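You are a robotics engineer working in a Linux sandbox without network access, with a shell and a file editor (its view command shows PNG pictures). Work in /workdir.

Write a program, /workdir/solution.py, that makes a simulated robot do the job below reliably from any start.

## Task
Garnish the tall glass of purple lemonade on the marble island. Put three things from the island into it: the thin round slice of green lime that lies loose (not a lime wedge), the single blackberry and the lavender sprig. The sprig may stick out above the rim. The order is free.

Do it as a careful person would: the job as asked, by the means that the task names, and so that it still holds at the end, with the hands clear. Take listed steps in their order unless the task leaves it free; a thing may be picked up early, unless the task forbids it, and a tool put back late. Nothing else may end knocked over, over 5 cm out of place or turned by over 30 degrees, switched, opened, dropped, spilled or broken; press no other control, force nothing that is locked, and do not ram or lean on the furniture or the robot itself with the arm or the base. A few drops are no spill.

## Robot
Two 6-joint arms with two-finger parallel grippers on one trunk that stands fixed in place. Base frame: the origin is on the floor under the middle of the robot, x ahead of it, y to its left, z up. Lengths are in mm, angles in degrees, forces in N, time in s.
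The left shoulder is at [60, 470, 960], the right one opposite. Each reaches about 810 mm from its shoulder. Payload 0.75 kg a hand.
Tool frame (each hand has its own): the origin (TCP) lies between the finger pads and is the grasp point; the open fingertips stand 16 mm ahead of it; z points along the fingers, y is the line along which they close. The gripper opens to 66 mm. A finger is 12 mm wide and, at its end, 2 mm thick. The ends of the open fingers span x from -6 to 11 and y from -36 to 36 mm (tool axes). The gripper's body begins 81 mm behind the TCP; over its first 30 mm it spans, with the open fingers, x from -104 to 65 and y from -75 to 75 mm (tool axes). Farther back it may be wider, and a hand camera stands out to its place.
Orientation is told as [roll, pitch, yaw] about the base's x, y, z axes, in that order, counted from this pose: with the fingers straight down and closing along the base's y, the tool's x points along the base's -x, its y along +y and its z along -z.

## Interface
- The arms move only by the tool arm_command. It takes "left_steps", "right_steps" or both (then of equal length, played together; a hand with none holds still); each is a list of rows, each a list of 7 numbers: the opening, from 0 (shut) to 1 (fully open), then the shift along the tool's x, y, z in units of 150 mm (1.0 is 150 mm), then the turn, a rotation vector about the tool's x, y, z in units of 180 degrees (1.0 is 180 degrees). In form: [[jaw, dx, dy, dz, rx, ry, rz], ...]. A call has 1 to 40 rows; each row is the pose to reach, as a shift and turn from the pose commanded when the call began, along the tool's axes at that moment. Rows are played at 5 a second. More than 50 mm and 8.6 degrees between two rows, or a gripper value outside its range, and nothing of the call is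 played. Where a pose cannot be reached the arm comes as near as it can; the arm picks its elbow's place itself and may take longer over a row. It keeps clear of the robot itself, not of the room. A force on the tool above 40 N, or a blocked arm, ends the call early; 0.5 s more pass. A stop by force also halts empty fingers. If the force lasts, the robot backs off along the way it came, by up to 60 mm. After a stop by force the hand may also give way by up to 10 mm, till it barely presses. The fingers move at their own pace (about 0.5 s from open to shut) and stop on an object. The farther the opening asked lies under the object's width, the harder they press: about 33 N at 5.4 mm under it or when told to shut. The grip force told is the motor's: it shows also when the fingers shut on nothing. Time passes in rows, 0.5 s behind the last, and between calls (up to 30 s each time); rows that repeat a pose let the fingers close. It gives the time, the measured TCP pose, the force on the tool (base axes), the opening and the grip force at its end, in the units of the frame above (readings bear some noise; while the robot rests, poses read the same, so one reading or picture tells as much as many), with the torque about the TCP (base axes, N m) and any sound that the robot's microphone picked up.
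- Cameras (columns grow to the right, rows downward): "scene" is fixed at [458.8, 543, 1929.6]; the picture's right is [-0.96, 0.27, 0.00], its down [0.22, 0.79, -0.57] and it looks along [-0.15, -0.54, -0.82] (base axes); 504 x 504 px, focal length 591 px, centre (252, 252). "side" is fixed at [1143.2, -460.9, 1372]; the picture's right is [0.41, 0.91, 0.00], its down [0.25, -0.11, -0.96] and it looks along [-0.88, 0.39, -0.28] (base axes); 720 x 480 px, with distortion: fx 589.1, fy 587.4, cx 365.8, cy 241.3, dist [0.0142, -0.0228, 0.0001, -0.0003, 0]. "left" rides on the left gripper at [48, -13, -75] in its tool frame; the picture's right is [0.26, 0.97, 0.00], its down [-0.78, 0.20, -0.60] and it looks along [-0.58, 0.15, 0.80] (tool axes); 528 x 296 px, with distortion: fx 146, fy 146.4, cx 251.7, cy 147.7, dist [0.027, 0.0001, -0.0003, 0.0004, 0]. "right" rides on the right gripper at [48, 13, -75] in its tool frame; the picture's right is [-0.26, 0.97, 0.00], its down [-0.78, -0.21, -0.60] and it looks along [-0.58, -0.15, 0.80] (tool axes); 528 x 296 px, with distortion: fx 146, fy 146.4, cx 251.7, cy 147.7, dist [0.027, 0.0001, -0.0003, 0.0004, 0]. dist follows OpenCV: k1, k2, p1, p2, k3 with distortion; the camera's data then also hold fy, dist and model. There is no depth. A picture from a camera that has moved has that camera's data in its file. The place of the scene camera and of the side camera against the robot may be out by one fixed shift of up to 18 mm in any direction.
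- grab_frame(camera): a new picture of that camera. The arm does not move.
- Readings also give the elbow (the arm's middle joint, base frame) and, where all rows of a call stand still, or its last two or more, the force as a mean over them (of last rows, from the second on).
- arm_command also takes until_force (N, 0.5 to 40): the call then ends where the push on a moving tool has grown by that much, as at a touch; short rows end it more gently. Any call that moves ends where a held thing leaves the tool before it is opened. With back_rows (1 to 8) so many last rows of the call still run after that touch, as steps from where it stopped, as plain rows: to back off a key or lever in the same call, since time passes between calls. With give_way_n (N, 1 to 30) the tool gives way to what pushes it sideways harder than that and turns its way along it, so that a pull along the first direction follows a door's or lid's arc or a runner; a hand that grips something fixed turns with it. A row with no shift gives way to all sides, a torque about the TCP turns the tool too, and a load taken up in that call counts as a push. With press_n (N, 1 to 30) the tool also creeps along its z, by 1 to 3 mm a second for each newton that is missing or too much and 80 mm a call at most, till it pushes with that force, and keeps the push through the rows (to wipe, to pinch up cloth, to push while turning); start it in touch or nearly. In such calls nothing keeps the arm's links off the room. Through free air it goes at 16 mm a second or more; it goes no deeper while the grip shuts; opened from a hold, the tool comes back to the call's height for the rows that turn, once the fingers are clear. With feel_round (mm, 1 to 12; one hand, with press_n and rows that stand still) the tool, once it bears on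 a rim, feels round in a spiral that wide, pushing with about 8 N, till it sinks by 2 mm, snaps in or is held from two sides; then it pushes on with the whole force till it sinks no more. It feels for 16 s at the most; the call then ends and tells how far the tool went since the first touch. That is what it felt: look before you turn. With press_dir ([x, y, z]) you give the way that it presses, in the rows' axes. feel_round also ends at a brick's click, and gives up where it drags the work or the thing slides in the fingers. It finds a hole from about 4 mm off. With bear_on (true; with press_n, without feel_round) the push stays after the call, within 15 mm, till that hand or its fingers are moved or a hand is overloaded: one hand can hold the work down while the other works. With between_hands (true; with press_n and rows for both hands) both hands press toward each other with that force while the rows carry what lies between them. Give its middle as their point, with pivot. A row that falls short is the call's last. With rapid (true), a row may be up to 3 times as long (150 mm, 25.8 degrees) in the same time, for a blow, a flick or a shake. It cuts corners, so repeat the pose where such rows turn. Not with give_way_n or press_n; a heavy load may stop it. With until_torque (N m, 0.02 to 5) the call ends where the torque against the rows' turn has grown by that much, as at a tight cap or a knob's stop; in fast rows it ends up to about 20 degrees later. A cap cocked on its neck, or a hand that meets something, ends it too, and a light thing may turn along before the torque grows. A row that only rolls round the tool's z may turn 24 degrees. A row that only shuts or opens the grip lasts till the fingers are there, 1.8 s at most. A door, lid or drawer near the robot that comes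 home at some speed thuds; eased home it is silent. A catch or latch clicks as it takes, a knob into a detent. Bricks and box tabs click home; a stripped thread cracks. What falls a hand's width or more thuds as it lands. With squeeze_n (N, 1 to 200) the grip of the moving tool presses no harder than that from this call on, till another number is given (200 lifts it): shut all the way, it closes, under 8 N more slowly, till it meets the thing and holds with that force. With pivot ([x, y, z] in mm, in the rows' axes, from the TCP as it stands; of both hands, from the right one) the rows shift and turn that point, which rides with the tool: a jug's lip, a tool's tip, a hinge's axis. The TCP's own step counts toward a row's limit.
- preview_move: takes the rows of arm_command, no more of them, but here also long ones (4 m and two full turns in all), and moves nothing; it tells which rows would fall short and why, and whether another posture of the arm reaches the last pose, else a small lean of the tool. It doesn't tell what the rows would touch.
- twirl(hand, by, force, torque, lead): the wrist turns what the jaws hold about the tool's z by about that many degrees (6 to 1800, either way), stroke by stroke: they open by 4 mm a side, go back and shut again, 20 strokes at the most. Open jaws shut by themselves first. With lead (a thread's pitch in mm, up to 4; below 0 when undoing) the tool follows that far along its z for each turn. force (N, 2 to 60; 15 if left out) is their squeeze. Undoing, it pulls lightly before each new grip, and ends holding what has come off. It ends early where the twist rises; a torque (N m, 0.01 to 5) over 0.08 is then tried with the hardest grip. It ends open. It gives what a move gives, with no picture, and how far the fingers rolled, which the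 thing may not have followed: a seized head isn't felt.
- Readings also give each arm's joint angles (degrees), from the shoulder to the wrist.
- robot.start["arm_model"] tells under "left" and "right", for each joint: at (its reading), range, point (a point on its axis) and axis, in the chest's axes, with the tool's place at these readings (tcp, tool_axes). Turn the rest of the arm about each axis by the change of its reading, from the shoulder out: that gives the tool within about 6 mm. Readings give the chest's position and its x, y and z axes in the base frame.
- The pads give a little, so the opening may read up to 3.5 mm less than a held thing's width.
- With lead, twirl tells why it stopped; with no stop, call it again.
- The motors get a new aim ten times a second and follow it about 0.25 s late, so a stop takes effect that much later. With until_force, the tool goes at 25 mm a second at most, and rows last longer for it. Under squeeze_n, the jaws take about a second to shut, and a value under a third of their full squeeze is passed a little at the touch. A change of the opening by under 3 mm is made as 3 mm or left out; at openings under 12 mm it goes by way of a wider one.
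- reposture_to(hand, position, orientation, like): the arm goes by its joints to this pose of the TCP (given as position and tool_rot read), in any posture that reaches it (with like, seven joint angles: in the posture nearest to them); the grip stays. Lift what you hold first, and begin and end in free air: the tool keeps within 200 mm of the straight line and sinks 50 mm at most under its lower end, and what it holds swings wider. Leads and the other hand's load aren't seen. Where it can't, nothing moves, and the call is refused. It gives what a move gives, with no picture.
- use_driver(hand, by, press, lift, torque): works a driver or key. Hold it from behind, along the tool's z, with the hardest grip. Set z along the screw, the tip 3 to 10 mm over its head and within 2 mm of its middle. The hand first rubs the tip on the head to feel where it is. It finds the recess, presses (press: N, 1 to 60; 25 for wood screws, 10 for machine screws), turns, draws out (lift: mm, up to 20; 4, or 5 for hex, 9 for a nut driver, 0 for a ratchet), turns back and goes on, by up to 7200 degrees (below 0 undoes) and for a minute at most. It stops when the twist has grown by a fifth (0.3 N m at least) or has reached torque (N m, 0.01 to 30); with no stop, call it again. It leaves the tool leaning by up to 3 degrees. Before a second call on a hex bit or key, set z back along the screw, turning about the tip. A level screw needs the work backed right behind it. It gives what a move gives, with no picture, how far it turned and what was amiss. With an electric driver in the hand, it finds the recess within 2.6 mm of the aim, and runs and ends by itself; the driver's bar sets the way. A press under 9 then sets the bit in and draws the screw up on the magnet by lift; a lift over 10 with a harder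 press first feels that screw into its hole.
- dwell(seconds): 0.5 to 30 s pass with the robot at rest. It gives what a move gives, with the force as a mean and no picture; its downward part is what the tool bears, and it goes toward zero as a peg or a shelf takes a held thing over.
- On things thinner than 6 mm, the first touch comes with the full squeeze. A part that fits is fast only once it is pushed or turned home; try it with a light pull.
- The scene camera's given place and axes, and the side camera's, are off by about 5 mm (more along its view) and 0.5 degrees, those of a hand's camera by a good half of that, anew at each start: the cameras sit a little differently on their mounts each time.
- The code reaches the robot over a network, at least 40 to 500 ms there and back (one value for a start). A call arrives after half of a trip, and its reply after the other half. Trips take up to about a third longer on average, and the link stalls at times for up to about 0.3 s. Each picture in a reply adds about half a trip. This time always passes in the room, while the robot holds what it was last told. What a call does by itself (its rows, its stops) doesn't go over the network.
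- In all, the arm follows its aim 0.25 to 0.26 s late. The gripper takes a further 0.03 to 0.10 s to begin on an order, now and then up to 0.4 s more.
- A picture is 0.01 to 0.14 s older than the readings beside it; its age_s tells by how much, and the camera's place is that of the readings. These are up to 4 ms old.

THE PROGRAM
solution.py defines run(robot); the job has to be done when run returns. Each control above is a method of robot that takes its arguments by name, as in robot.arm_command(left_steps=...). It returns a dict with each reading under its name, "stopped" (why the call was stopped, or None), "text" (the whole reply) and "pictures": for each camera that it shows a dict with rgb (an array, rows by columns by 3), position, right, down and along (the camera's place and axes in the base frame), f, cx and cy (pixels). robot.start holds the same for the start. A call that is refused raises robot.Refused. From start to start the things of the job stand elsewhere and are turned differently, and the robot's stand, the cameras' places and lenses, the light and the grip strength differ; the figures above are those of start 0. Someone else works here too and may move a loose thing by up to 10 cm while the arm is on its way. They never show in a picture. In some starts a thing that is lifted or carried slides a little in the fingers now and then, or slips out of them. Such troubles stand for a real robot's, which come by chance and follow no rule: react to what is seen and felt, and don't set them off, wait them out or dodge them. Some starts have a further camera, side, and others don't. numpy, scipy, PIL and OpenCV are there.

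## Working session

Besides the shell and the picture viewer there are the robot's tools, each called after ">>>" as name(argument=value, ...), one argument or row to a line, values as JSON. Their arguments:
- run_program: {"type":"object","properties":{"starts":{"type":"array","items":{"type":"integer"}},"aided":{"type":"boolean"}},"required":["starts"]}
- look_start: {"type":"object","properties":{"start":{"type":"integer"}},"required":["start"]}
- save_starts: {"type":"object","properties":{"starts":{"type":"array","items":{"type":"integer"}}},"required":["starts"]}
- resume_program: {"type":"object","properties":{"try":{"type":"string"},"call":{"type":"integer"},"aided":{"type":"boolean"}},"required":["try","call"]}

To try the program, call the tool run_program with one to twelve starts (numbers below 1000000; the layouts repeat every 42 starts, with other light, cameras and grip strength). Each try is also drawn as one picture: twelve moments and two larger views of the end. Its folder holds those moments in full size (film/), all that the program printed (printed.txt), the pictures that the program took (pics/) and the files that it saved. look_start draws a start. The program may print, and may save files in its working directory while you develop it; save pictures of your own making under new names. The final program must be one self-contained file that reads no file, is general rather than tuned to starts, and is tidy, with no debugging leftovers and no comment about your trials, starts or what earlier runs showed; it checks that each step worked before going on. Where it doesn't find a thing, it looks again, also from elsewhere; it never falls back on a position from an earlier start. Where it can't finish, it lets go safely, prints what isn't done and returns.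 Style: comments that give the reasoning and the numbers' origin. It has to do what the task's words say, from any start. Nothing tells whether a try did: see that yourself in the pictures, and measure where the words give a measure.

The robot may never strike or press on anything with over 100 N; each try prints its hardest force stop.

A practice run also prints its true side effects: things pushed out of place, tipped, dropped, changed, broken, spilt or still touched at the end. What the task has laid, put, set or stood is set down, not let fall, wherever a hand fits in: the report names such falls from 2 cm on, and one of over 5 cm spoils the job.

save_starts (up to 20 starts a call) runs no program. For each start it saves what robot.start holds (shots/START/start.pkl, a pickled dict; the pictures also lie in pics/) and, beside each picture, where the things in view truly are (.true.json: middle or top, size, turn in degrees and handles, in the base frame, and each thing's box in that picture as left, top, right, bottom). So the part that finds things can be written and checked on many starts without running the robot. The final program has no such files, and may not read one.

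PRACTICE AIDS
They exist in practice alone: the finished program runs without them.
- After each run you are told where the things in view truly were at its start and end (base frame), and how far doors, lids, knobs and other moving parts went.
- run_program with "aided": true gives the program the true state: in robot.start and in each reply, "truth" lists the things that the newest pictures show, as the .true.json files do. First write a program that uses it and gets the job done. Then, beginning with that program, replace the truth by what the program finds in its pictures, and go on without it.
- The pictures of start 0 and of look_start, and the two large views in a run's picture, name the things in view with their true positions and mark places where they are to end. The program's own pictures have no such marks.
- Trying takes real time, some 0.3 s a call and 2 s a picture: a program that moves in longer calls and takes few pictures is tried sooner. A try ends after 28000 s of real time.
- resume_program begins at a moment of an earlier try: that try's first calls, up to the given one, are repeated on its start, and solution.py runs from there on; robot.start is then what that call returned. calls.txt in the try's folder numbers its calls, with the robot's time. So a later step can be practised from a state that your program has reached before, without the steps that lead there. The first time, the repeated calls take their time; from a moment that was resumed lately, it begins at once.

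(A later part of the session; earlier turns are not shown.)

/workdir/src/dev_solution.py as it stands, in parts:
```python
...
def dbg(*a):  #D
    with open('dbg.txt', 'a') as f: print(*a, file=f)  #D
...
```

>>> run_program(
  starts=[0,22,25,26,36,10],
  aided=true,
)

```text
start 0: the program ran to its end; ended at 721 s after 340 calls; force stops 1, the hardest at 47 N; side effects: lime end broken; picture: runs/023_start0/film.png
truly, at the start (base frame, mm): lime slice middle [439.0, 64.0, 919.0], turned 21.0 degrees; tall cocktail glass middle [446.0, -22.0, 994.0], turned 90.0 degrees; blackberry middle [472.0, 249.0, 927.0], turned -45.0 degrees; lavender sprig middle [354.0, -389.0, 898.0], turned -113.0 degrees; large shaker tin middle [365.0, 438.0, 1003.0], turned 90.0 degrees; small glass jug middle [438.0, 554.0, 948.0], turned 90.0 degrees; small shaker tin middle [596.0, 513.0, 977.0], turned 90.0 degrees; copper teapot handle middle [643.0, -498.0, 1091.0], turned to -0.0 degrees (shut -124.0, open 124.0); small glass lid middle [643.0, -498.0, 1046.0], turned 90.0 degrees; ribbed glass teapot middle [633.0, -482.0, 975.0], turned 123.0 degrees; black napkin middle [578.0, 626.0, 917.0], its own corners [[671.0, 560.0, 916.0], [672.0, 566.0, 917.0], [664.0, 564.0, 918.0], [664.0, 566.0, 919.0]], 26% lying open; sugar syrup cup middle [641.0, 356.0, 965.0], turned 90.0 degrees; wide glass lid middle [609.0, 616.0, 935.0], turned 90.0 degrees; long bar spoon middle [607.0, 673.0, 921.0], turned -175.0 degrees; vodka bottle middle [480.0, 843.0, 1067.0], turned 82.0 degrees; round glass teapot middle [682.0, -345.0, 961.0], turned 118.0 degrees
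truly, at the end (base frame, mm): lime slice middle [458.0, 22.0, 933.0], turned -24.0 degrees; tall cocktail glass middle [446.0, -22.0, 994.0], turned 90.0 degrees; blackberry middle [455.0, -36.0, 939.0], turned -159.0 degrees; lavender sprig middle [467.0, -15.0, 1031.0], turned -63.0 degrees; large shaker tin middle [365.0, 438.0, 1003.0], turned 90.0 degrees; small glass jug middle [438.0, 554.0, 948.0], turned 90.0 degrees; copper teapot handle middle [643.0, -498.0, 1091.0], turned to -0.0 degrees (shut -124.0, open 124.0); small glass lid middle [643.0, -498.0, 1046.0], turned 90.0 degrees; black napkin middle [578.0, 626.0, 917.0], its own corners [[671.0, 560.0, 916.0], [672.0, 566.0, 917.0], [664.0, 564.0, 918.0], [664.0, 566.0, 919.0]], 26% lying open; ribbed glass teapot middle [633.0, -482.0, 975.0], turned 123.0 degrees
truly, parts that move: copper teapot handle turns from -124 (shut) to 124 (open) degrees: -0 at the start, -0 to -0 on the way, -0 at the end; island linen drawer slides from 0 (shut) to 400 (open) mm: 0 at the start, 0 to 0 on the way, 0 at the end
Trying again: the fingers have not got hold of the lime slice.
Trying again: the fingers have not got hold of the lime slice.
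Trying again: the lime slice does not show between the fingers.
Trying again: the fingers have not got hold of the lime slice.
Trying again: the lime slice has slipped out.
Trying again: the lime slice is not to be seen.
Trying again: the lime slice is not to be seen.
Trying again: no hand has room to grip the lime slice.
Trying again: no hand has room to grip the lime slice.
Trying again: no hand has room to grip the lime slice.
Trying again: the right arm stopped (stopped in row 3 (right hand): the force on the tool passed its limit at 47 N (the readings are from after the stop); the commanded pose is now the measured one).
Not in the glass: the lime slice.

start 22: the program ran to its end; ended at 890 s after 368 calls; force stops 0; side effects: lime end broken; picture: runs/023_start22/film.png
truly, at the start (base frame, mm): lime slice middle [411.0, 31.0, 919.0], turned -168.0 degrees; tall cocktail glass middle [496.0, -22.0, 994.0], turned 90.0 degrees; blackberry middle [461.0, 50.0, 927.0], turned -5.0 degrees; lavender sprig middle [523.0, -200.0, 927.0], turned 65.0 degrees; large shaker tin middle [415.0, 438.0, 1003.0], turned 90.0 degrees; small glass jug middle [488.0, 554.0, 948.0], turned 90.0 degrees; small shaker tin middle [646.0, 513.0, 977.0], turned 90.0 degrees; copper teapot handle middle [693.0, -498.0, 1091.0], turned to -0.0 degrees (shut -124.0, open 124.0); small glass lid middle [693.0, -498.0, 1046.0], turned 90.0 degrees; ribbed glass teapot middle [683.0, -482.0, 975.0], turned 123.0 degrees; black napkin middle [628.0, 626.0, 917.0], its own corners [[721.0, 560.0, 916.0], [722.0, 566.0, 917.0], [714.0, 564.0, 918.0], [714.0, 566.0, 919.0]], 26% lying open; long bar spoon middle [657.0, 673.0, 921.0], turned -175.0 degrees
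truly, at the end (base frame, mm): lime slice middle [213.0, 13.0, 50.0], turned -97.0 degrees; tall cocktail glass middle [496.0, -22.0, 994.0], turned 90.0 degrees; blackberry middle [488.0, -29.0, 938.0], turned 102.0 degrees; lavender sprig middle [502.0, -52.0, 1028.0], turned -125.0 degrees; large shaker tin middle [415.0, 438.0, 1003.0], turned 90.0 degrees; small glass jug middle [488.0, 554.0, 948.0], turned 90.0 degrees; small shaker tin middle [646.0, 513.0, 977.0], turned 90.0 degrees; copper teapot handle middle [693.0, -498.0, 1091.0], turned to -0.0 degrees (shut -124.0, open 124.0)
truly, parts that move: copper teapot handle turns from -124 (shut) to 124 (open) degrees: -0 at the start, -0 to -0 on the way, -0 at the end; island linen drawer slides from 0 (shut) to 400 (open) mm: 0 at the start, 0 to 0 on the way, 0 at the end
Trying again: the blackberry does not show between the fingers.
Trying again: the blackberry has slipped out.
Trying again: the left arm stopped (stopped in row 16 (left hand): the held thing left the tool; the commanded pose is now the measured one).
Trying again: the fingers have not got hold of the lime slice.
Trying again: the lime slice has slipped out.
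Trying again: the fingers have not got hold of the lime slice.
Trying again: the lime slice has slipped out.
Trying again: the lime slice is not to be seen.
Trying again: the lime slice is not to be seen.
Trying again: the lime slice is not to be seen.
Trying again: the lime slice is not to be seen.
Trying again: the lime slice is not to be seen.
Trying again: the lime slice is not to be seen.
Trying again: the lavender sprig does not show between the fingers.
Trying again: the stem does not show from both sides.
Not in the glass: the lime slice.

start 25: the program ran to its end; ended at 362 s after 181 calls; force stops 0; side effects: none; picture: runs/023_start25/film.png
truly, at the start (base frame, mm): lime slice middle [520.0, 174.0, 919.0], turned 172.0 degrees; tall cocktail glass middle [496.0, -22.0, 994.0], turned 90.0 degrees; blackberry middle [471.0, 101.0, 927.0], turned -179.0 degrees; lavender sprig middle [508.0, -262.0, 927.0], turned 49.0 degrees; large shaker tin middle [415.0, 438.0, 1003.0], turned 90.0 degrees; small glass jug middle [488.0, 554.0, 948.0], turned 90.0 degrees; small shaker tin middle [646.0, 513.0, 977.0], turned 90.0 degrees; copper teapot handle middle [693.0, -498.0, 1091.0], turned to -0.0 degrees (shut -124.0, open 124.0); small glass lid middle [693.0, -498.0, 1046.0], turned 90.0 degrees; ribbed glass teapot middle [683.0, -482.0, 975.0], turned 123.0 degrees; black napkin middle [628.0, 626.0, 917.0], its own corners [[721.0, 560.0, 916.0], [722.0, 566.0, 917.0], [714.0, 564.0, 918.0], [714.0, 566.0, 919.0]], 26% lying open; long bar spoon middle [657.0, 673.0, 921.0], turned -175.0 degrees
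truly, at the end (base frame, mm): lime slice middle [489.0, -12.0, 1050.0], turned 129.0 degrees; tall cocktail glass middle [496.0, -22.0, 994.0], turned 90.0 degrees; blackberry middle [498.0, -8.0, 938.0], turned 179.0 degrees; lavender sprig middle [498.0, -48.0, 1032.0], turned -143.0 degrees; large shaker tin middle [415.0, 438.0, 1003.0], turned 90.0 degrees; small glass jug middle [488.0, 554.0, 948.0], turned 90.0 degrees; small shaker tin middle [646.0, 513.0, 977.0], turned 90.0 degrees; copper teapot handle middle [693.0, -498.0, 1091.0], turned to -0.0 degrees (shut -124.0, open 124.0)
truly, parts that move: copper teapot handle turns from -124 (shut) to 124 (open) degrees: -0 at the start, -0 to -0 on the way, -0 at the end; island linen drawer slides from 0 (shut) to 400 (open) mm: 0 at the start, 0 to 0 on the way, 0 at the end
Trying again: the lime slice does not show between the fingers.
Trying again: the lime slice does not show between the fingers.
Trying again: the stem does not show from both sides.
All three things are in the glass.

start 26: the program ran to its end; ended at 342 s after 178 calls; force stops 0; side effects: lime end broken; picture: runs/023_start26/film.png
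truly, at the start (base frame, mm): lime slice middle [459.0, 110.0, 919.0], turned -105.0 degrees; tall cocktail glass middle [446.0, 28.0, 994.0], turned 90.0 degrees; blackberry middle [447.0, 321.0, 927.0], turned 130.0 degrees; lavender sprig middle [381.0, -233.0, 927.0], turned -115.0 degrees; large shaker tin middle [365.0, 488.0, 1003.0], turned 90.0 degrees; small glass jug middle [438.0, 604.0, 948.0], turned 90.0 degrees; copper teapot handle middle [643.0, -448.0, 1091.0], turned to -0.0 degrees (shut -124.0, open 124.0); small shaker tin middle [596.0, 563.0, 977.0], turned 90.0 degrees; small glass lid middle [643.0, -448.0, 1046.0], turned 90.0 degrees; ribbed glass teapot middle [633.0, -432.0, 975.0], turned 123.0 degrees; sugar syrup cup middle [641.0, 406.0, 965.0], turned 90.0 degrees; black napkin middle [578.0, 676.0, 917.0], its own corners [[671.0, 610.0, 916.0], [672.0, 616.0, 917.0], [664.0, 614.0, 918.0], [664.0, 616.0, 919.0]], 26% lying open; wide glass lid middle [609.0, 666.0, 935.0], turned 90.0 degrees; long bar spoon middle [607.0, 723.0, 921.0], turned -175.0 degrees
truly, at the end (base frame, mm): lime slice middle [456.0, 23.0, 1038.0], turned 126.0 degrees; tall cocktail glass middle [446.0, 28.0, 994.0], turned 90.0 degrees; blackberry middle [459.0, 19.0, 941.0], turned 60.0 degrees; lavender sprig middle [426.0, 7.0, 1031.0], turned 153.0 degrees; large shaker tin middle [365.0, 488.0, 1003.0], turned 90.0 degrees; small glass jug middle [438.0, 604.0, 948.0], turned 90.0 degrees; copper teapot handle middle [643.0, -448.0, 1091.0], turned to -0.0 degrees (shut -124.0, open 124.0); small glass lid middle [643.0, -448.0, 1046.0], turned 90.0 degrees; ribbed glass teapot middle [633.0, -432.0, 975.0], turned 123.0 degrees
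truly, parts that move: copper teapot handle turns from -124 (shut) to 124 (open) degrees: -0 at the start, -0 to -0 on the way, -0 at the end; island linen drawer slides from 0 (shut) to 400 (open) mm: 0 at the start, 0 to 0 on the way, 0 at the end
Trying again: the fingers have not got hold of the lime slice.
All three things are in the glass.

start 36: the program ran to its end; ended at 345 s after 172 calls; force stops 0; side effects: none; picture: runs/023_start36/film.png
truly, at the start (base frame, mm): lime slice middle [325.0, 186.0, 919.0], turned 99.0 degrees; tall cocktail glass middle [396.0, 78.0, 994.0], turned 90.0 degrees; blackberry middle [375.0, 162.0, 927.0], turned 81.0 degrees; lavender sprig middle [355.0, -318.0, 927.0], turned -53.0 degrees; large shaker tin middle [315.0, 538.0, 1003.0], turned 90.0 degrees; small glass jug middle [388.0, 654.0, 948.0], turned 90.0 degrees; copper teapot handle middle [593.0, -398.0, 1091.0], turned to -0.0 degrees (shut -124.0, open 124.0); small glass lid middle [593.0, -398.0, 1046.0], turned 90.0 degrees; small shaker tin middle [546.0, 613.0, 977.0], turned 90.0 degrees; sugar syrup cup middle [591.0, 456.0, 965.0], turned 90.0 degrees; ribbed glass teapot middle [583.0, -382.0, 975.0], turned 123.0 degrees; black napkin middle [528.0, 726.0, 917.0], its own corners [[621.0, 660.0, 916.0], [622.0, 666.0, 917.0], [614.0, 664.0, 918.0], [614.0, 666.0, 919.0]], 26% lying open; ice cube middle [408.0, 83.0, 1038.0], turned 27.0 degrees; wide glass lid middle [559.0, 716.0, 935.0], turned 90.0 degrees; amber glass middle [678.0, 384.0, 965.0], turned 90.0 degrees; bamboo chopping board middle [637.0, 313.0, 926.0], turned 96.0 degrees
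truly, at the end (base frame, mm): lime slice middle [391.0, 92.0, 1045.0], turned 168.0 degrees; tall cocktail glass middle [396.0, 78.0, 994.0], turned 90.0 degrees; blackberry middle [382.0, 78.0, 941.0], turned -80.0 degrees; lavender sprig middle [392.0, 54.0, 1033.0], turned 127.0 degrees; large shaker tin middle [315.0, 538.0, 1003.0], turned 90.0 degrees; copper teapot handle middle [593.0, -398.0, 1091.0], turned to -0.0 degrees (shut -124.0, open 124.0); small glass lid middle [593.0, -398.0, 1046.0], turned 90.0 degrees; ribbed glass teapot middle [583.0, -382.0, 975.0], turned 123.0 degrees; sugar syrup cup middle [591.0, 456.0, 965.0], turned 90.0 degrees
truly, parts that move: copper teapot handle turns from -124 (shut) to 124 (open) degrees: -0 at the start, -0 to -0 on the way, -0 at the end; island linen drawer slides from 0 (shut) to 400 (open) mm: 0 at the start, 0 to 0 on the way, 0 at the end
Trying again: the lime slice does not show between the fingers.
All three things are in the glass.

start 10: the program ran to its end; ended at 526 s after 286 calls; force stops 0; side effects: lime end broken; picture: runs/023_start10/film.png
truly, at the start (base frame, mm): lime slice middle [528.0, 158.0, 919.0], turned 91.0 degrees; tall cocktail glass middle [546.0, 28.0, 994.0], turned 90.0 degrees; blackberry middle [560.0, 296.0, 927.0], turned -106.0 degrees; lavender sprig middle [504.0, -356.0, 927.0], turned -62.0 degrees; large shaker tin middle [465.0, 488.0, 1003.0], turned 90.0 degrees; small glass jug middle [538.0, 604.0, 948.0], turned 90.0 degrees; small shaker tin middle [696.0, 563.0, 977.0], turned 90.0 degrees; copper teapot handle middle [743.0, -448.0, 1091.0], turned to -0.0 degrees (shut -124.0, open 124.0)
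truly, at the end (base frame, mm): lime slice middle [524.0, 169.0, 919.0], turned -35.0 degrees; tall cocktail glass middle [546.0, 28.0, 994.0], turned 90.0 degrees; blackberry middle [555.0, 14.0, 941.0], turned -124.0 degrees; lavender sprig middle [559.0, 29.0, 1029.0], turned 97.0 degrees; large shaker tin middle [465.0, 488.0, 1003.0], turned 90.0 degrees; small glass jug middle [538.0, 604.0, 948.0], turned 90.0 degrees
truly, parts that move: copper teapot handle turns from -124 (shut) to 124 (open) degrees: -0 at the start, -0 to -0 on the way, -0 at the end; island linen drawer slides from 0 (shut) to 400 (open) mm: 0 at the start, 0 to 0 on the way, 0 at the end
Trying again: the lime slice does not show between the fingers.
Trying again: the lime slice has slipped out.
Trying again: the lime slice does not show between the fingers.
Trying again: the lime slice has slipped out.
Trying again: the lime slice has slipped out.
Trying again: the lime slice has slipped out.
Trying again: the fingers have not got hold of the lime slice.
Trying again: the fingers have not got hold of the lime slice.
Trying again: the fingers have not got hold of the lime slice.
Trying again: the fingers have not got hold of the lime slice.
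Not in the glass: the lime slice.
```

```bash
cd /workdir; for s in 0 22 25 26 36 10; do echo == $s; awk '/===== lime/,/===== sprig/' runs/023_start$s/dbg.txt | grep 'grip 43\|grip 39.7\|grip 36.4\|lime down\|lime shut\|lime lifted\|SETB\|score' | cut -c1-125 | sed 's/to glass.*//' | head -17; done
```

```text
== 0
   grip left score 17.6 room 30.3 z [ -0.  -50.  -86.6] x [ -0.  -86.6  50. ]
  > lime down tcp [439.9  70.9 930. ] true [439.  64. 919.] 21.0 0 in hand [ 0.6  0.9 13. ] 
   grip 43 -> 43.0 0.1 [441.1  69.5 930.4]
   grip 39.7 -> 40.0 0.1 [441.4  69.4 930.5]
   grip 36.4 -> 36.4 0.0 [440.9  69.9 929.3]
SETBACK the fingers have not got hold of the lime slice
   grip left score 17.5 room 27.0 z [ 17.1 -47.  -86.6] x [ 29.6 -81.4  50. ]
  > lime down tcp [436.8  69.5 928.1] true [440.  64. 919.] 22.0 0 in hand [ 0.9 -1.2 11. ] 
   grip 43 -> 43.1 0.6 [437.4  70.7 927.8]
   grip 39.7 -> 40.3 0.4 [438.1  70.7 928.3]
   grip 36.4 -> 36.3 0.2 [437.2  70.3 927.9]
SETBACK the fingers have not got hold of the lime slice
   grip left score 13.8 room 21.3 z [ 12.3 -69.6 -70.7] x [-12.3  69.6 -70.7]
SETBACK the lime slice does not show between the fingers
   grip left score 9.6 room 30.5 z [ -0.  -50.  -86.6] x [ -0.  -86.6  50. ]
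  > lime down tcp [438.9  70.  929.8] true [439.  63. 919.] 22.0 0 in hand [ 0.7 -0.1 12.9] 
   grip 43 -> 43.0 0.0 [438.8  68.5 929.3]
== 22
   grip left score 17.8 room 26.0 z [ 52.7 -30.4 -79.3] x [-68.7  39.7 -60.9]
  > lime down tcp [405.1  31.2 933.9] true [411.  31. 919.] -168.0 0 in hand [ 5.   2.9 15. ] 
   grip 43 -> 43.0 0.1 [406.1  30.5 935.9]
   grip 39.7 -> 40.0 0.1 [406.7  30.6 935.7]
   grip 36.4 -> 36.6 0.0 [407.2  30.6 936.1]
SETBACK the fingers have not got hold of the lime slice
   grip right score 17.7 room 30.6 z [ 50.    0.  -86.6] x [86.6  0.  50. ]
  > lime down tcp [398.1  31.2 930.2] true [411.  31. 919.] -168.0 0 in hand [ 5.6  0.2 16.2] 
   grip 43 -> 44.0 3.3 [398.2  30.9 930.2]
   grip 39.7 -> 40.8 2.6 [397.5  30.8 929.9]
   grip 36.4 -> 37.1 0.8 [397.7  32.2 930.5]
  > lime shut tcp [397.7  32.2 930.5] true [411.  32. 919.] -168.0 0 in hand [ 5.9  0.4 16.6] 
SETBACK the lime slice has slipped out
   grip left score 17.2 room 29.0 z [ 36.  -13.1 -92.4] x [ 86.8 -31.6  38.3]
  > lime down tcp [400.8  33.4 931. ] true [411.  32. 919.] -168.0 0 in hand [ 4.7 -2.2 15. ] 
   grip 43 -> 42.7 0.1 [401.1  32.5 930.3]
   grip 39.7 -> 39.6 0.1 [400.8  33.4 930.5]
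== 25
   grip left score 22.1 room 68.1 z [ 22.4 -12.9 -96.6] x [-83.7  48.3 -25.9]
SETBACK the lime slice does not show between the fingers
   grip left score 21.7 room 68.1 z [ 25.5  -4.5 -96.6] x [-95.1  16.8 -25.9]
SETBACK the lime slice does not show between the fingers
   grip left score 21.5 room 68.2 z [ 25.5   4.5 -96.6] x [-95.1 -16.8 -25.9]
  > lime down tcp [518.6 174.8 932.9] true [520. 174. 919.] 172.0 0 in hand [ 2.4 -0.9 13.7] 
   grip 43 -> 43.0 0.1 [519.4 175.6 931.6]
   grip 39.7 -> 40.0 0.2 [518.7 175.4 930.9]
   grip 36.4 -> 37.8 5.3 [518.9 175.2 930.5]
  > lime shut tcp [518.9 175.2 930.5] true [520. 175. 919.] 172.0 0 in hand [ 1.9 -0.4 11.3] 
  > lime lifted tcp [504.4 172.6 987. ] true [506. 172. 976.] 172.0 0 in hand [ 1.4 -0.8 11. ] 
== 26
   grip left score 12.9 room 20.7 z [ 12.3 -69.6 -70.7] x [-12.3  69.6 -70.7]
  > lime down tcp [465.  109.8 931.5] true [459. 110. 919.] -105.0 0 in hand [ 9.6 -5.9  8. ] 
   grip 43 -> 42.8 0.0 [464.7 108.7 932.3]
   grip 39.7 -> 39.8 0.1 [464.7 108.7 932.3]
   grip 36.4 -> 36.8 0.1 [464.8 108.  932.9]
SETBACK the fingers have not got hold of the lime slice
   grip left score 13.6 room 21.0 z [ 17.1 -47.  -86.6] x [ 29.6 -81.4  50. ]
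  > lime down tcp [462.3 113.7 929.9] true [460. 110. 919.] -105.0 0 in hand [-3.3  3.4 10.8] 
   grip 43 -> 42.8 0.2 [463.5 112.8 930.9]
   grip 39.7 -> 39.8 0.1 [462.8 112.2 930. ]
   grip 36.4 -> 35.2 4.8 [462.8 112.2 930. ]
  > lime shut tcp [462.8 112.2 930. ] true [460. 110. 919.] -105.0 0 in hand [-4.7  3.4 10. ] 
  > lime lifted tcp [452.7 141.  978.4] true [450. 139. 967.] -105.0 0 in hand [-4.9  3.1 10.4] 
   grip 43.2 -> 43.2 0.1 [ 448.1   27.4 1088.2]
== 36
   grip left score 22.9 room 24.7 z [ 25.5  -4.5 -96.6] x [-95.1  16.8 -25.9]
SETBACK the lime slice does not show between the fingers
   grip left score 22.8 room 25.9 z [ -8.9 -24.3 -96.6] x [ 33.   90.8 -25.9]
  > lime down tcp [330.6 182.3 932.7] true [325. 186. 919.] 99.0 0 in hand [ 5.1 -6.5 12.9] 
   grip 43 -> 44.1 1.7 [330.5 182.5 932.3]
   grip 39.7 -> 41.1 3.0 [329.7 183.  931.7]
   grip 36.4 -> 37.8 5.5 [329.7 183.  931.7]
  > lime shut tcp [329.7 183.  931.7] true [323. 187. 919.] 98.0 0 in hand [ 4.7 -7.6 12. ] 
  > lime lifted tcp [335.4 198.1 988.7] true [328. 202. 975.] 98.0 0 in hand [ 4.6 -8.2 13. ] 
== 10
   grip left score 22.4 room 26.5 z [ 22.4 -12.9 -96.6] x [-83.7  48.3 -25.9]
SETBACK the lime slice does not show between the fingers
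   grip left score 20.1 room 32.4 z [ -2.3 -12.9 -99.1] x [-17.2 -97.6  13.1]
  > lime down tcp [525.3 161.6 930. ] true [528. 158. 919.] 91.0 0 in hand [ 1.5 -3.3 11.3] 
   grip 43 -> 42.8 0.2 [525.  161.7 930.4]
   grip 39.7 -> 40.0 0.4 [524.7 161.9 929.9]
   grip 36.4 -> 36.7 0.9 [524.4 160.9 929.9]
  > lime shut tcp [524.4 160.9 929.9] true [528. 157. 919.] 91.0 0 in hand [ 1.8 -4.2 11.2] 
SETBACK the lime slice has slipped out
   grip left score 22.0 room 27.1 z [ 25.5  -4.5 -96.6] x [-95.1  16.8 -25.9]
SETBACK the lime slice does not show between the fingers
   grip left score 21.7 room 28.2 z [ 25.5   4.5 -96.6] x [-95.1 -16.8 -25.9]
  > lime down tcp [524.8 175.  931.4] true [528. 172. 919.] -36.0 0 in hand [ 0.5 -3.5 12.7] 
   grip 43 -> 42.1 0.3 [525.3 174.1 931. ]
   grip 39.7 -> 40.0 1.5 [525.  173.  931.1]
   grip 36.4 -> 36.4 0.9 [525.2 172.8 930.6]
  > lime shut tcp [525.2 172.8 930.6] true [528. 172. 919.] -35.0 0 in hand [ 0.5 -1.3 11.9] 
```

```bash
cd /workdir; grep -B2 -m1 'lime down' runs/023_start0/dbg.txt | cut -c1-170; python3 - <<'E'
import re
t=[l for l in open('/workdir/runs/023_start0/dbg.txt')]
i=[k for k,l in enumerate(t) if 'lime down' in l][0]
T=float(t[i-1].split(' t ')[-1]);print([l for l in open('/workdir/runs/023_start0/calls.txt') if abs(float(l.split()[1])-T)<3])
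E
cat > solution.py <<'E'
def run(robot):
    def g(w, n=2, **k):
        r = robot.arm_command(left_steps=[[w/66,0,0,0,0,0,0]]*n, **k)
        if r['stopped']: print(r['stopped'])
        return '%.1f:%.1f/%.1f '%(w, r['left_grip_width'], r['left_grasp_force'])
    robot.arm_command(left_steps=[[58/66,0,0,-1.5/150,0,0,0]]*2)
    for last in (40.5, 40, 39.5, 39, 38.5, 38, 37.5, 37, 38.5, 39):
        print(''.join(g(w) for w in (last+3.5, last, last)))
    g(50)
E
```

```text
   left to [438.7  74.6 936.3] err [-0.5 -0.8  0.7] q [ 38.  28.  79.  28.  57. 116.] w 58.0 F [1.6, -1.1, 5.9] t 151.8
   left to [438.7  70.6 929.4] err [1.2 0.4 0.6] q [ 38.  29.  79.  28.  56. 115.] w 58.0 F [-10.3, 10.7, 0.5] t 153.2
  > lime down tcp [439.9  70.9 930. ] true [439.  64. 919.] 21.0 0 in hand [ 0.6  0.9 13. ] to glass [-7. 86.] glass err [-0.  1.]
['83 150.3 s grab_frame\n', '84 151.8 s arm_command\n', '85 153.2 s arm_command\n', '86 154.5 s arm_command\n', '87 155.7 s arm_command\n']
```

>>> resume_program(
  try="023_start0",
  call=85,
)

```text
start 0: the program ran to its end; ended at 186 s after 32 calls; force stops 0; side effects: lime end broken; picture: runs/024_start0/film.png
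truly, at the start (base frame, mm): lime slice middle [439.0, 64.0, 919.0], turned 21.0 degrees; tall cocktail glass middle [446.0, -22.0, 994.0], turned 90.0 degrees; blackberry middle [472.0, 249.0, 927.0], turned -45.0 degrees; lavender sprig middle [354.0, -389.0, 898.0], turned -113.0 degrees; large shaker tin middle [365.0, 438.0, 1003.0], turned 90.0 degrees; small glass jug middle [438.0, 554.0, 948.0], turned 90.0 degrees; small shaker tin middle [596.0, 513.0, 977.0], turned 90.0 degrees; copper teapot handle middle [643.0, -498.0, 1091.0], turned to -0.0 degrees (shut -124.0, open 124.0); small glass lid middle [643.0, -498.0, 1046.0], turned 90.0 degrees; ribbed glass teapot middle [633.0, -482.0, 975.0], turned 123.0 degrees; black napkin middle [578.0, 626.0, 917.0], its own corners [[671.0, 560.0, 916.0], [672.0, 566.0, 917.0], [664.0, 564.0, 918.0], [664.0, 566.0, 919.0]], 26% lying open; sugar syrup cup middle [641.0, 356.0, 965.0], turned 90.0 degrees; wide glass lid middle [609.0, 616.0, 935.0], turned 90.0 degrees; long bar spoon middle [607.0, 673.0, 921.0], turned -175.0 degrees; vodka bottle middle [480.0, 843.0, 1067.0], turned 82.0 degrees; round glass teapot middle [682.0, -345.0, 961.0], turned 118.0 degrees
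truly, at the end (base frame, mm): lime slice middle [440.0, 64.0, 919.0], turned 22.0 degrees; tall cocktail glass middle [446.0, -22.0, 994.0], turned 90.0 degrees; blackberry middle [455.0, -36.0, 939.0], turned -159.0 degrees; lavender sprig middle [354.0, -389.0, 898.0], turned -113.0 degrees; ice cube middle [462.0, -13.0, 1042.0], turned -60.0 degrees; ice cube middle [427.0, -12.0, 1043.0], turned -117.0 degrees; ice cube middle [446.0, -34.0, 1042.0], turned -99.0 degrees; lime wedge middle [608.0, 59.0, 950.0], turned -130.0 degrees; lime wedge middle [650.0, 27.0, 950.0], turned -70.0 degrees; lemon slice middle [695.0, 95.0, 960.0], turned -120.0 degrees; hibiscus saucer middle [610.0, -125.0, 925.0], turned 90.0 degrees; lemon slice middle [698.0, 99.0, 947.0], turned 140.0 degrees; lemon slice middle [697.0, 105.0, 953.0], turned -170.0 degrees; lemon slice middle [699.0, 101.0, 940.0], turned 90.0 degrees; island linen drawer middle [548.0, -125.0, 763.0], slid to 0.0 (shut 0.0, open 400.0); bamboo chopping board middle [687.0, 213.0, 926.0], turned 96.0 degrees
truly, parts that move: copper teapot handle turns from -124 (shut) to 124 (open) degrees: -0 at the start, -0 to -0 on the way, -0 at the end; island linen drawer slides from 0 (shut) to 400 (open) mm: 0 at the start, 0 to 0 on the way, 0 at the end
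44.0:44.0/0.1 40.5:41.0/0.1 40.5:41.0/0.0 
43.5:44.0/0.1 40.0:40.0/0.0 40.0:40.0/0.0 
43.0:43.0/0.0 39.5:39.3/0.5 39.5:39.3/0.8 
42.5:42.3/0.2 39.0:37.8/3.7 39.0:37.8/3.7 
42.0:41.8/0.0 38.5:33.8/17.0 38.5:38.5/0.1 
41.5:41.5/0.1 38.0:38.5/0.2 38.0:38.5/0.0 
41.0:41.5/0.1 37.5:37.5/0.0 37.5:37.5/0.0 
40.5:40.2/0.1 37.0:37.3/0.1 37.0:37.3/0.4 
42.0:42.2/0.1 38.5:38.2/0.1 38.5:38.2/0.1 
42.5:42.1/0.1 39.0:39.0/0.0 39.0:39.0/0.0
```

```bash
cd /workdir; for s in 0 22 25 26 36 10; do echo == $s $(awk '/===== berry/,/berry shut/' runs/023_start$s/dbg.txt | grep 'grip [12]' | awk '{printf "%s:%s/%s ", $2,$4,$5}'); done; awk '/===== berry/,/===== lime/' runs/023_start22/dbg.txt | grep -A12 'berry shut' | cut -c1-150 | head -16
cat > solution.py <<'E'
def run(robot):
    s=[1]
    def g(w, n=2, move=False, **k):
        s[0]*=-1
        r = robot.arm_command(right_steps=[[w/66,0.004*s[0]*move,0,0,0,0,0]]*n, **k)
        return r['right_grip_width'], r['t']
    for move,n,k in ((False,2,{}),(True,1,{}),(False,2,dict(squeeze_n=2))):
        o=[]
        for d in (.4,.6,1,1.4,1.6,2,2.4,2.8,3.2,3.6,4.2,4.8,7.5,12.5):
            m,t=g(50); m,t=g(40)
            a,t1=g(m-d,n,move,**k); b,t2=g(m-d,n,move)
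            o.append('%.1f:%.1f,%.1f(%.1fs)'%(d,m-a,m-b,t1-t))
        print(move,k,' '.join(o))
E
```

```text
== 0 26.0:26.0/0.0 22.5:23.0/0.1 25.3:26.0/0.1 21.8:22.0/0.1 24.6:25.0/0.1 21.1:21.1/0.4 23.9:24.1/0.1 20.4:20.3/0.9 23.2:23.3/0.0 19.7:19.8/1.3 22.5:22.8/0.1 19.0:19.4/2.2
== 22 26.0:26.2/0.5 22.5:23.5/1.5
== 25 26.0:25.9/0.1 22.5:23.0/0.1 25.3:25.9/0.1 21.8:22.1/0.1 24.6:25.0/0.1 21.1:21.1/0.6 23.9:24.2/0.1 20.4:20.3/0.2 23.2:23.4/0.1 19.7:19.8/0.9 22.5:22.9/0.0 19.0:19.5/2.2
== 26 26.0:26.0/0.0 22.5:23.0/0.1 25.3:26.0/0.1 21.8:22.1/0.0 24.6:25.1/0.1 21.1:21.2/0.2 23.9:24.2/0.0 20.4:20.2/0.5 23.2:23.2/0.0 19.7:19.8/1.4
== 36 26.0:26.1/0.0 22.5:23.1/0.0 25.3:26.1/0.1 21.8:21.9/0.0 24.6:24.9/0.0 21.1:21.0/0.1 23.9:24.0/0.1 20.4:20.1/0.7 23.2:23.1/0.0 19.7:18.6/3.1
== 10 26.0:25.9/0.1 22.5:23.0/0.1 25.3:25.9/0.0 21.8:22.0/0.1 24.6:24.8/0.1 21.1:20.9/0.1 23.9:24.1/0.1 20.4:20.2/0.9 23.2:23.0/0.0 19.7:19.8/0.9 22.5:22.7/0.1 19.0:18.4/3.5
  > berry shut tcp [456.9  59.1 929.4] true [461.  50. 927.] -5.0 0 in hand [ 5.  -7.   5.6] to glass [-35.  72.] glass err [-6.8  0.7]
   left to [467.3  87.4 981.3] err [ -0.3  -2.2 -17.4] q [ 33.  39.  55.  30.  81. 100.] w 23.0 F [0.7, -0.7, -8.7] t 154.3
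SETBACK the blackberry has slipped out
   route 63 gap 29.0 need 17 ok 23 spread 1 0.2
   left to [ 341.4   63.7 1078.2] err [ -0.4  -2.  -10.3] q [ 70.  20.  69. -39.  85.  81.] w 23.0 F [8.9, -22.2, 5.2] t 165.7
   grip 66.0 -> 66.0 0.1 [ 340.7   61.5 1068.4]
   pic 23 left [('berry', 0.28, [307.0, 224.0]), ('berry', 0.72, [452.0, 52.0]), ('sprig', 0.68, [561.0, -134.0])]
   route 84 gap 78.0 need 17 ok 86 spread 1 0.2
   left to [ 464.5  120.5 1046.7] err [-1.2  0.4 -4. ] q [ 31.  27.  59.  28.  83. -70.] w 66.0 F [-0.4, 0.3, 4.8] t 175.0
   pic 24 left [('berry', 0.86, [453.0, 51.0]), ('lime', 0.82, [405.0, 32.0]), ('glass', 1.0, [489.0, -15.0])]
   grip left score 2.7 room 11.8 z [-24.2 -66.4 -70.7] x [ 24.2  66.4 -70.7]
   route 0 gap 98.0 need 17 ok 78 spread 1 0.2
   right to [ 260.7 -470.  1174. ] err [-3.6 -0.1  1.8] q [ -0. -36. 100.   0. 100.  -0.] w 54.1 F [-6.2, 2.7, -10.2] t 177.5
--
  > berry shut tcp [454.4  55.1 938. ] true [459.  51. 927.] -2.0 0 in hand [6.2 5.7 9.3] to glass [-37.  73.] glass err [-7.2  0.6]
   left to [469.   95.1 980.2] err [ 1.2  1.1 -5.2] q [ 28.  36.  64.  45.  78. -91.] w 19.2 F [2.4, -1.6, -7.7] t 211.3
```

>>> resume_program(
  try="023_start0",
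  call=85,
)

```text
start 0: the program ran to its end; ended at 347 s after 168 calls; force stops 0; side effects: none; picture: runs/025_start0/film.png
truly, at the start (base frame, mm): lime slice middle [439.0, 64.0, 919.0], turned 21.0 degrees; tall cocktail glass middle [446.0, -22.0, 994.0], turned 90.0 degrees; blackberry middle [472.0, 249.0, 927.0], turned -45.0 degrees; lavender sprig middle [354.0, -389.0, 898.0], turned -113.0 degrees; large shaker tin middle [365.0, 438.0, 1003.0], turned 90.0 degrees; small glass jug middle [438.0, 554.0, 948.0], turned 90.0 degrees; small shaker tin middle [596.0, 513.0, 977.0], turned 90.0 degrees; copper teapot handle middle [643.0, -498.0, 1091.0], turned to -0.0 degrees (shut -124.0, open 124.0); small glass lid middle [643.0, -498.0, 1046.0], turned 90.0 degrees; ribbed glass teapot middle [633.0, -482.0, 975.0], turned 123.0 degrees; black napkin middle [578.0, 626.0, 917.0], its own corners [[671.0, 560.0, 916.0], [672.0, 566.0, 917.0], [664.0, 564.0, 918.0], [664.0, 566.0, 919.0]], 26% lying open; sugar syrup cup middle [641.0, 356.0, 965.0], turned 90.0 degrees; wide glass lid middle [609.0, 616.0, 935.0], turned 90.0 degrees; long bar spoon middle [607.0, 673.0, 921.0], turned -175.0 degrees; vodka bottle middle [480.0, 843.0, 1067.0], turned 82.0 degrees; round glass teapot middle [682.0, -345.0, 961.0], turned 118.0 degrees
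truly, at the end (base frame, mm): lime slice middle [439.0, 64.0, 919.0], turned 21.0 degrees; tall cocktail glass middle [446.0, -22.0, 994.0], turned 90.0 degrees; lavender sprig middle [354.0, -389.0, 898.0], turned -113.0 degrees; ice cube middle [462.0, -13.0, 1042.0], turned -60.0 degrees; ice cube middle [427.0, -12.0, 1043.0], turned -117.0 degrees; ice cube middle [446.0, -34.0, 1042.0], turned -99.0 degrees; lime wedge middle [608.0, 59.0, 950.0], turned -130.0 degrees; lime wedge middle [650.0, 27.0, 950.0], turned -70.0 degrees; lemon slice middle [695.0, 95.0, 960.0], turned -120.0 degrees; hibiscus saucer middle [610.0, -125.0, 925.0], turned 90.0 degrees; lemon slice middle [698.0, 99.0, 947.0], turned 140.0 degrees; lemon slice middle [697.0, 105.0, 953.0], turned -170.0 degrees; lemon slice middle [699.0, 101.0, 940.0], turned 90.0 degrees; island linen drawer middle [548.0, -125.0, 763.0], slid to 0.0 (shut 0.0, open 400.0); bamboo chopping board middle [687.0, 213.0, 926.0], turned 96.0 degrees; lemon middle [748.0, 190.0, 963.0], turned 107.0 degrees
truly, parts that move: copper teapot handle turns from -124 (shut) to 124 (open) degrees: -0 at the start, -0 to -0 on the way, -0 at the end; island linen drawer slides from 0 (shut) to 400 (open) mm: 0 at the start, 0 to 0 on the way, 0 at the end
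False {} 0.4:0.0,0.0(1.0s) 0.6:0.0,0.0(1.0s) 1.0:0.0,0.0(1.0s) 1.4:0.0,0.0(1.0s) 1.6:0.0,0.0(1.0s) 2.0:3.0,3.0(1.0s) 2.4:3.0,3.0(1.0s) 2.8:3.0,3.0(1.0s) 3.2:3.0,3.0(1.4s) 3.6:4.0,4.0(1.0s) 4.2:4.0,4.0(1.2s) 4.8:5.0,5.0(1.1s) 7.5:8.0,8.0(1.2s) 12.5:12.0,12.0(1.2s)
True {} 0.4:0.0,0.0(0.8s) 0.6:0.0,0.0(0.7s) 1.0:0.0,0.0(0.8s) 1.4:0.0,0.0(0.8s) 1.6:0.0,0.0(0.9s) 2.0:3.0,3.0(1.3s) 2.4:3.0,3.0(1.3s) 2.8:3.0,3.0(1.2s) 3.2:3.0,3.0(0.8s) 3.6:4.0,4.0(1.3s) 4.2:4.0,4.0(1.0s) 4.8:5.0,5.0(0.9s) 7.5:8.0,8.0(1.0s) 12.5:12.0,12.0(0.9s)
False {'squeeze_n': 2} 0.4:0.0,0.0(1.0s) 0.6:0.0,0.0(1.0s) 1.0:0.0,0.0(1.0s) 1.4:1.0,1.0(1.5s) 1.6:1.0,1.0(1.5s) 2.0:1.0,1.0(1.5s) 2.4:4.0,4.0(0.9s) 2.8:4.0,4.0(1.0s) 3.2:4.0,4.0(1.0s) 3.6:4.0,4.0(1.0s) 4.2:4.0,4.0(1.2s) 4.8:4.0,4.0(1.2s) 7.5:7.0,7.0(1.2s) 12.5:13.0,13.0(1.5s)
```

```bash
cd /workdir; cat > solution.py <<'E'
def run(robot):
    def g(w, n=3, **k):
        r = robot.arm_command(left_steps=[[w/66,0,0,0,0,0,0]]*n, **k)
        if r['stopped']: print(r['stopped'])
        return r['left_grip_width'], r['left_grasp_force']
    for k in range(24):
        if k==8: robot.arm_command(left_steps=[[50/66,0,0,-1.5/150,0,0,0]]*2)
        g(50); w,f=g(43+(k%4)*.8-1); o=['%.1f/%.1f'%(w,f)]
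        while w>38.6 and len(o)<6:
            w,f=g(w-2.4); o.append('%.1f/%.1f'%(w,f))
        w,f=g(w+.7); o.append('| %.1f/%.1f'%(w,f))
        print(' '.join(o))
    g(50)
E
```

```text
(no output)
```

>>> resume_program(
  try="023_start0",
  call=85,
)

```text
start 0: the program ran to its end; ended at 300 s after 117 calls; force stops 0; side effects: lime end broken; picture: runs/026_start0/film.png
truly, at the start (base frame, mm): lime slice middle [439.0, 64.0, 919.0], turned 21.0 degrees; tall cocktail glass middle [446.0, -22.0, 994.0], turned 90.0 degrees; blackberry middle [472.0, 249.0, 927.0], turned -45.0 degrees; lavender sprig middle [354.0, -389.0, 898.0], turned -113.0 degrees; large shaker tin middle [365.0, 438.0, 1003.0], turned 90.0 degrees; small glass jug middle [438.0, 554.0, 948.0], turned 90.0 degrees; small shaker tin middle [596.0, 513.0, 977.0], turned 90.0 degrees; copper teapot handle middle [643.0, -498.0, 1091.0], turned to -0.0 degrees (shut -124.0, open 124.0); small glass lid middle [643.0, -498.0, 1046.0], turned 90.0 degrees; ribbed glass teapot middle [633.0, -482.0, 975.0], turned 123.0 degrees; black napkin middle [578.0, 626.0, 917.0], its own corners [[671.0, 560.0, 916.0], [672.0, 566.0, 917.0], [664.0, 564.0, 918.0], [664.0, 566.0, 919.0]], 26% lying open; sugar syrup cup middle [641.0, 356.0, 965.0], turned 90.0 degrees; wide glass lid middle [609.0, 616.0, 935.0], turned 90.0 degrees; long bar spoon middle [607.0, 673.0, 921.0], turned -175.0 degrees; vodka bottle middle [480.0, 843.0, 1067.0], turned 82.0 degrees; round glass teapot middle [682.0, -345.0, 961.0], turned 118.0 degrees
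truly, at the end (base frame, mm): lime slice middle [440.0, 64.0, 919.0], turned 21.0 degrees; tall cocktail glass middle [446.0, -22.0, 994.0], turned 90.0 degrees; lavender sprig middle [354.0, -389.0, 898.0], turned -113.0 degrees; ice cube middle [462.0, -13.0, 1042.0], turned -60.0 degrees; ice cube middle [427.0, -12.0, 1043.0], turned -117.0 degrees; ice cube middle [446.0, -34.0, 1042.0], turned -99.0 degrees; lime wedge middle [608.0, 59.0, 950.0], turned -130.0 degrees; lime wedge middle [650.0, 27.0, 950.0], turned -70.0 degrees; lemon slice middle [695.0, 95.0, 960.0], turned -120.0 degrees; hibiscus saucer middle [610.0, -125.0, 925.0], turned 90.0 degrees; lemon slice middle [698.0, 99.0, 947.0], turned 140.0 degrees; lemon slice middle [697.0, 105.0, 953.0], turned -170.0 degrees; lemon slice middle [699.0, 101.0, 940.0], turned 90.0 degrees; island linen drawer middle [548.0, -125.0, 763.0], slid to 0.0 (shut 0.0, open 400.0); bamboo chopping board middle [687.0, 213.0, 926.0], turned 96.0 degrees; lemon middle [748.0, 190.0, 963.0], turned 107.0 degrees
truly, parts that move: copper teapot handle turns from -124 (shut) to 124 (open) degrees: -0 at the start, -0 to -0 on the way, -0 at the end; island linen drawer slides from 0 (shut) to 400 (open) mm: 0 at the start, 0 to 0 on the way, 0 at the end
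stopped in row 3 (left hand): the held thing left the tool; the commanded pose is now the measured one
42.0/0.0 39.3/1.3 36.6/0.0 | 36.6/0.2
42.6/0.2 39.6/0.0 36.6/0.1 | 36.6/0.1
43.6/0.0 40.6/0.0 37.6/0.0 | 37.6/0.1
44.6/0.1 41.6/0.1 38.6/0.1 | 38.6/0.2
41.5/0.1 38.5/0.1 | 38.5/0.1
42.5/0.1 39.5/0.1 36.5/0.2 | 36.5/0.0
43.5/0.1 40.5/0.0 37.5/0.0 | 37.5/0.2
44.5/0.0 41.5/0.1 38.5/0.1 | 38.5/0.0
41.5/0.1 38.5/0.1 | 38.5/0.1
42.5/0.1 39.5/0.0 36.5/0.1 | 36.5/0.0
43.5/0.0 40.5/0.0 37.5/0.0 | 37.5/0.1
44.5/0.0 41.5/0.0 38.5/0.1 | 38.5/0.0
41.5/0.1 38.5/0.0 | 38.5/0.1
42.5/0.0 39.5/0.2 36.5/0.0 | 36.5/0.0
43.5/0.0 40.5/0.0 37.5/0.0 | 37.5/0.1
44.5/0.1 41.5/0.1 38.5/0.1 | 38.5/0.0
41.5/0.1 38.5/0.0 | 38.5/0.0
42.5/0.1 39.5/0.1 36.5/0.1 | 36.5/0.0
43.5/0.1 40.5/0.1 37.5/0.0 | 37.5/0.0
44.5/0.0 41.5/0.1 38.5/0.1 | 38.5/0.0
41.5/0.2 38.5/0.1 | 38.5/0.1
42.5/0.1 39.5/0.2 36.5/0.1 | 36.5/0.0
43.5/0.1 40.5/0.0 37.5/0.1 | 37.5/0.0
44.5/0.0 41.5/0.1 38.5/0.1 | 38.5/0.1
```

```bash
cd /workdir; cat > solution.py <<'E'
def run(robot):
    def g(w, n=3, **k):
        r = robot.arm_command(left_steps=[[w/66,0,0,0,0,0,0]]*n, **k)
        if r['stopped']: print(r['stopped'])
        return r['left_grip_width'], r['left_grasp_force']
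    robot.arm_command(left_steps=[[50/66,0,0,-1./150,0,0,0]]*2)
    for sq in (1,2,3,4):
        o=[]
        for k in range(8):
            g(44+k%4, squeeze_n=200); a=g(0,squeeze_n=sq); b=g(0)
            o.append('%.1f/%.1f,%.1f/%.1f'%(a+b))
        print(sq,' '.join(o))
    g(50)
E
```

```text
(no output)
```

>>> resume_program(
  try="023_start0",
  call=85,
)

```text
start 0: the program ran to its end; ended at 298 s after 98 calls; force stops 0; side effects: none; picture: runs/027_start0/film.png
truly, at the start (base frame, mm): lime slice middle [439.0, 64.0, 919.0], turned 21.0 degrees; tall cocktail glass middle [446.0, -22.0, 994.0], turned 90.0 degrees; blackberry middle [472.0, 249.0, 927.0], turned -45.0 degrees; lavender sprig middle [354.0, -389.0, 898.0], turned -113.0 degrees; large shaker tin middle [365.0, 438.0, 1003.0], turned 90.0 degrees; small glass jug middle [438.0, 554.0, 948.0], turned 90.0 degrees; small shaker tin middle [596.0, 513.0, 977.0], turned 90.0 degrees; copper teapot handle middle [643.0, -498.0, 1091.0], turned to -0.0 degrees (shut -124.0, open 124.0); small glass lid middle [643.0, -498.0, 1046.0], turned 90.0 degrees; ribbed glass teapot middle [633.0, -482.0, 975.0], turned 123.0 degrees; black napkin middle [578.0, 626.0, 917.0], its own corners [[671.0, 560.0, 916.0], [672.0, 566.0, 917.0], [664.0, 564.0, 918.0], [664.0, 566.0, 919.0]], 26% lying open; sugar syrup cup middle [641.0, 356.0, 965.0], turned 90.0 degrees; wide glass lid middle [609.0, 616.0, 935.0], turned 90.0 degrees; long bar spoon middle [607.0, 673.0, 921.0], turned -175.0 degrees; vodka bottle middle [480.0, 843.0, 1067.0], turned 82.0 degrees; round glass teapot middle [682.0, -345.0, 961.0], turned 118.0 degrees
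truly, at the end (base frame, mm): lime slice middle [439.0, 61.0, 919.0], turned 18.0 degrees; tall cocktail glass middle [446.0, -22.0, 994.0], turned 90.0 degrees; lavender sprig middle [354.0, -389.0, 898.0], turned -113.0 degrees; ice cube middle [462.0, -13.0, 1042.0], turned -60.0 degrees; ice cube middle [427.0, -12.0, 1043.0], turned -117.0 degrees; ice cube middle [446.0, -34.0, 1042.0], turned -99.0 degrees; lime wedge middle [608.0, 59.0, 950.0], turned -130.0 degrees; lime wedge middle [650.0, 27.0, 950.0], turned -70.0 degrees; lemon slice middle [695.0, 95.0, 960.0], turned -120.0 degrees; hibiscus saucer middle [610.0, -125.0, 925.0], turned 90.0 degrees; lemon slice middle [698.0, 99.0, 947.0], turned 140.0 degrees; lemon slice middle [697.0, 105.0, 953.0], turned -170.0 degrees; lemon slice middle [699.0, 101.0, 940.0], turned 90.0 degrees; island linen drawer middle [548.0, -125.0, 763.0], slid to 0.0 (shut 0.0, open 400.0); bamboo chopping board middle [687.0, 213.0, 926.0], turned 96.0 degrees; lemon middle [748.0, 190.0, 963.0], turned 107.0 degrees
truly, parts that move: copper teapot handle turns from -124 (shut) to 124 (open) degrees: -0 at the start, -0 to -0 on the way, -0 at the end; island linen drawer slides from 0 (shut) to 400 (open) mm: 0 at the start, 0 to 0 on the way, 0 at the end
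1 37.6/3.7,37.9/3.6 38.6/2.1,38.6/2.2 39.0/0.3,39.0/1.5 38.6/1.8,38.6/2.1 38.3/2.7,38.3/2.4 39.5/0.7,39.5/0.7 38.9/1.5,38.9/1.8 37.9/2.7,37.9/3.3
2 37.6/4.2,37.7/3.8 39.0/1.4,39.0/1.4 37.5/4.6,37.6/5.1 39.1/1.3,39.1/1.4 38.7/2.0,38.7/2.0 37.1/10.1,37.7/4.4 37.6/3.5,37.8/4.7 37.7/3.5,37.8/4.3
3 38.6/2.4,38.6/2.3 37.5/12.2,37.6/4.2 37.8/3.8,37.8/4.0 38.5/2.1,38.5/2.1 38.8/1.4,37.5/4.3 37.7/4.1,37.7/4.1 38.3/2.7,38.3/2.8 37.7/4.8,37.7/3.8
4 38.5/2.2,37.6/3.6 37.3/5.8,37.3/5.0 38.1/3.0,38.1/2.8 37.3/4.0,37.3/4.5 37.2/5.1,37.2/4.8 37.7/3.8,37.7/4.1 37.9/3.3,37.9/3.8 37.2/5.7,37.2/5.3
```

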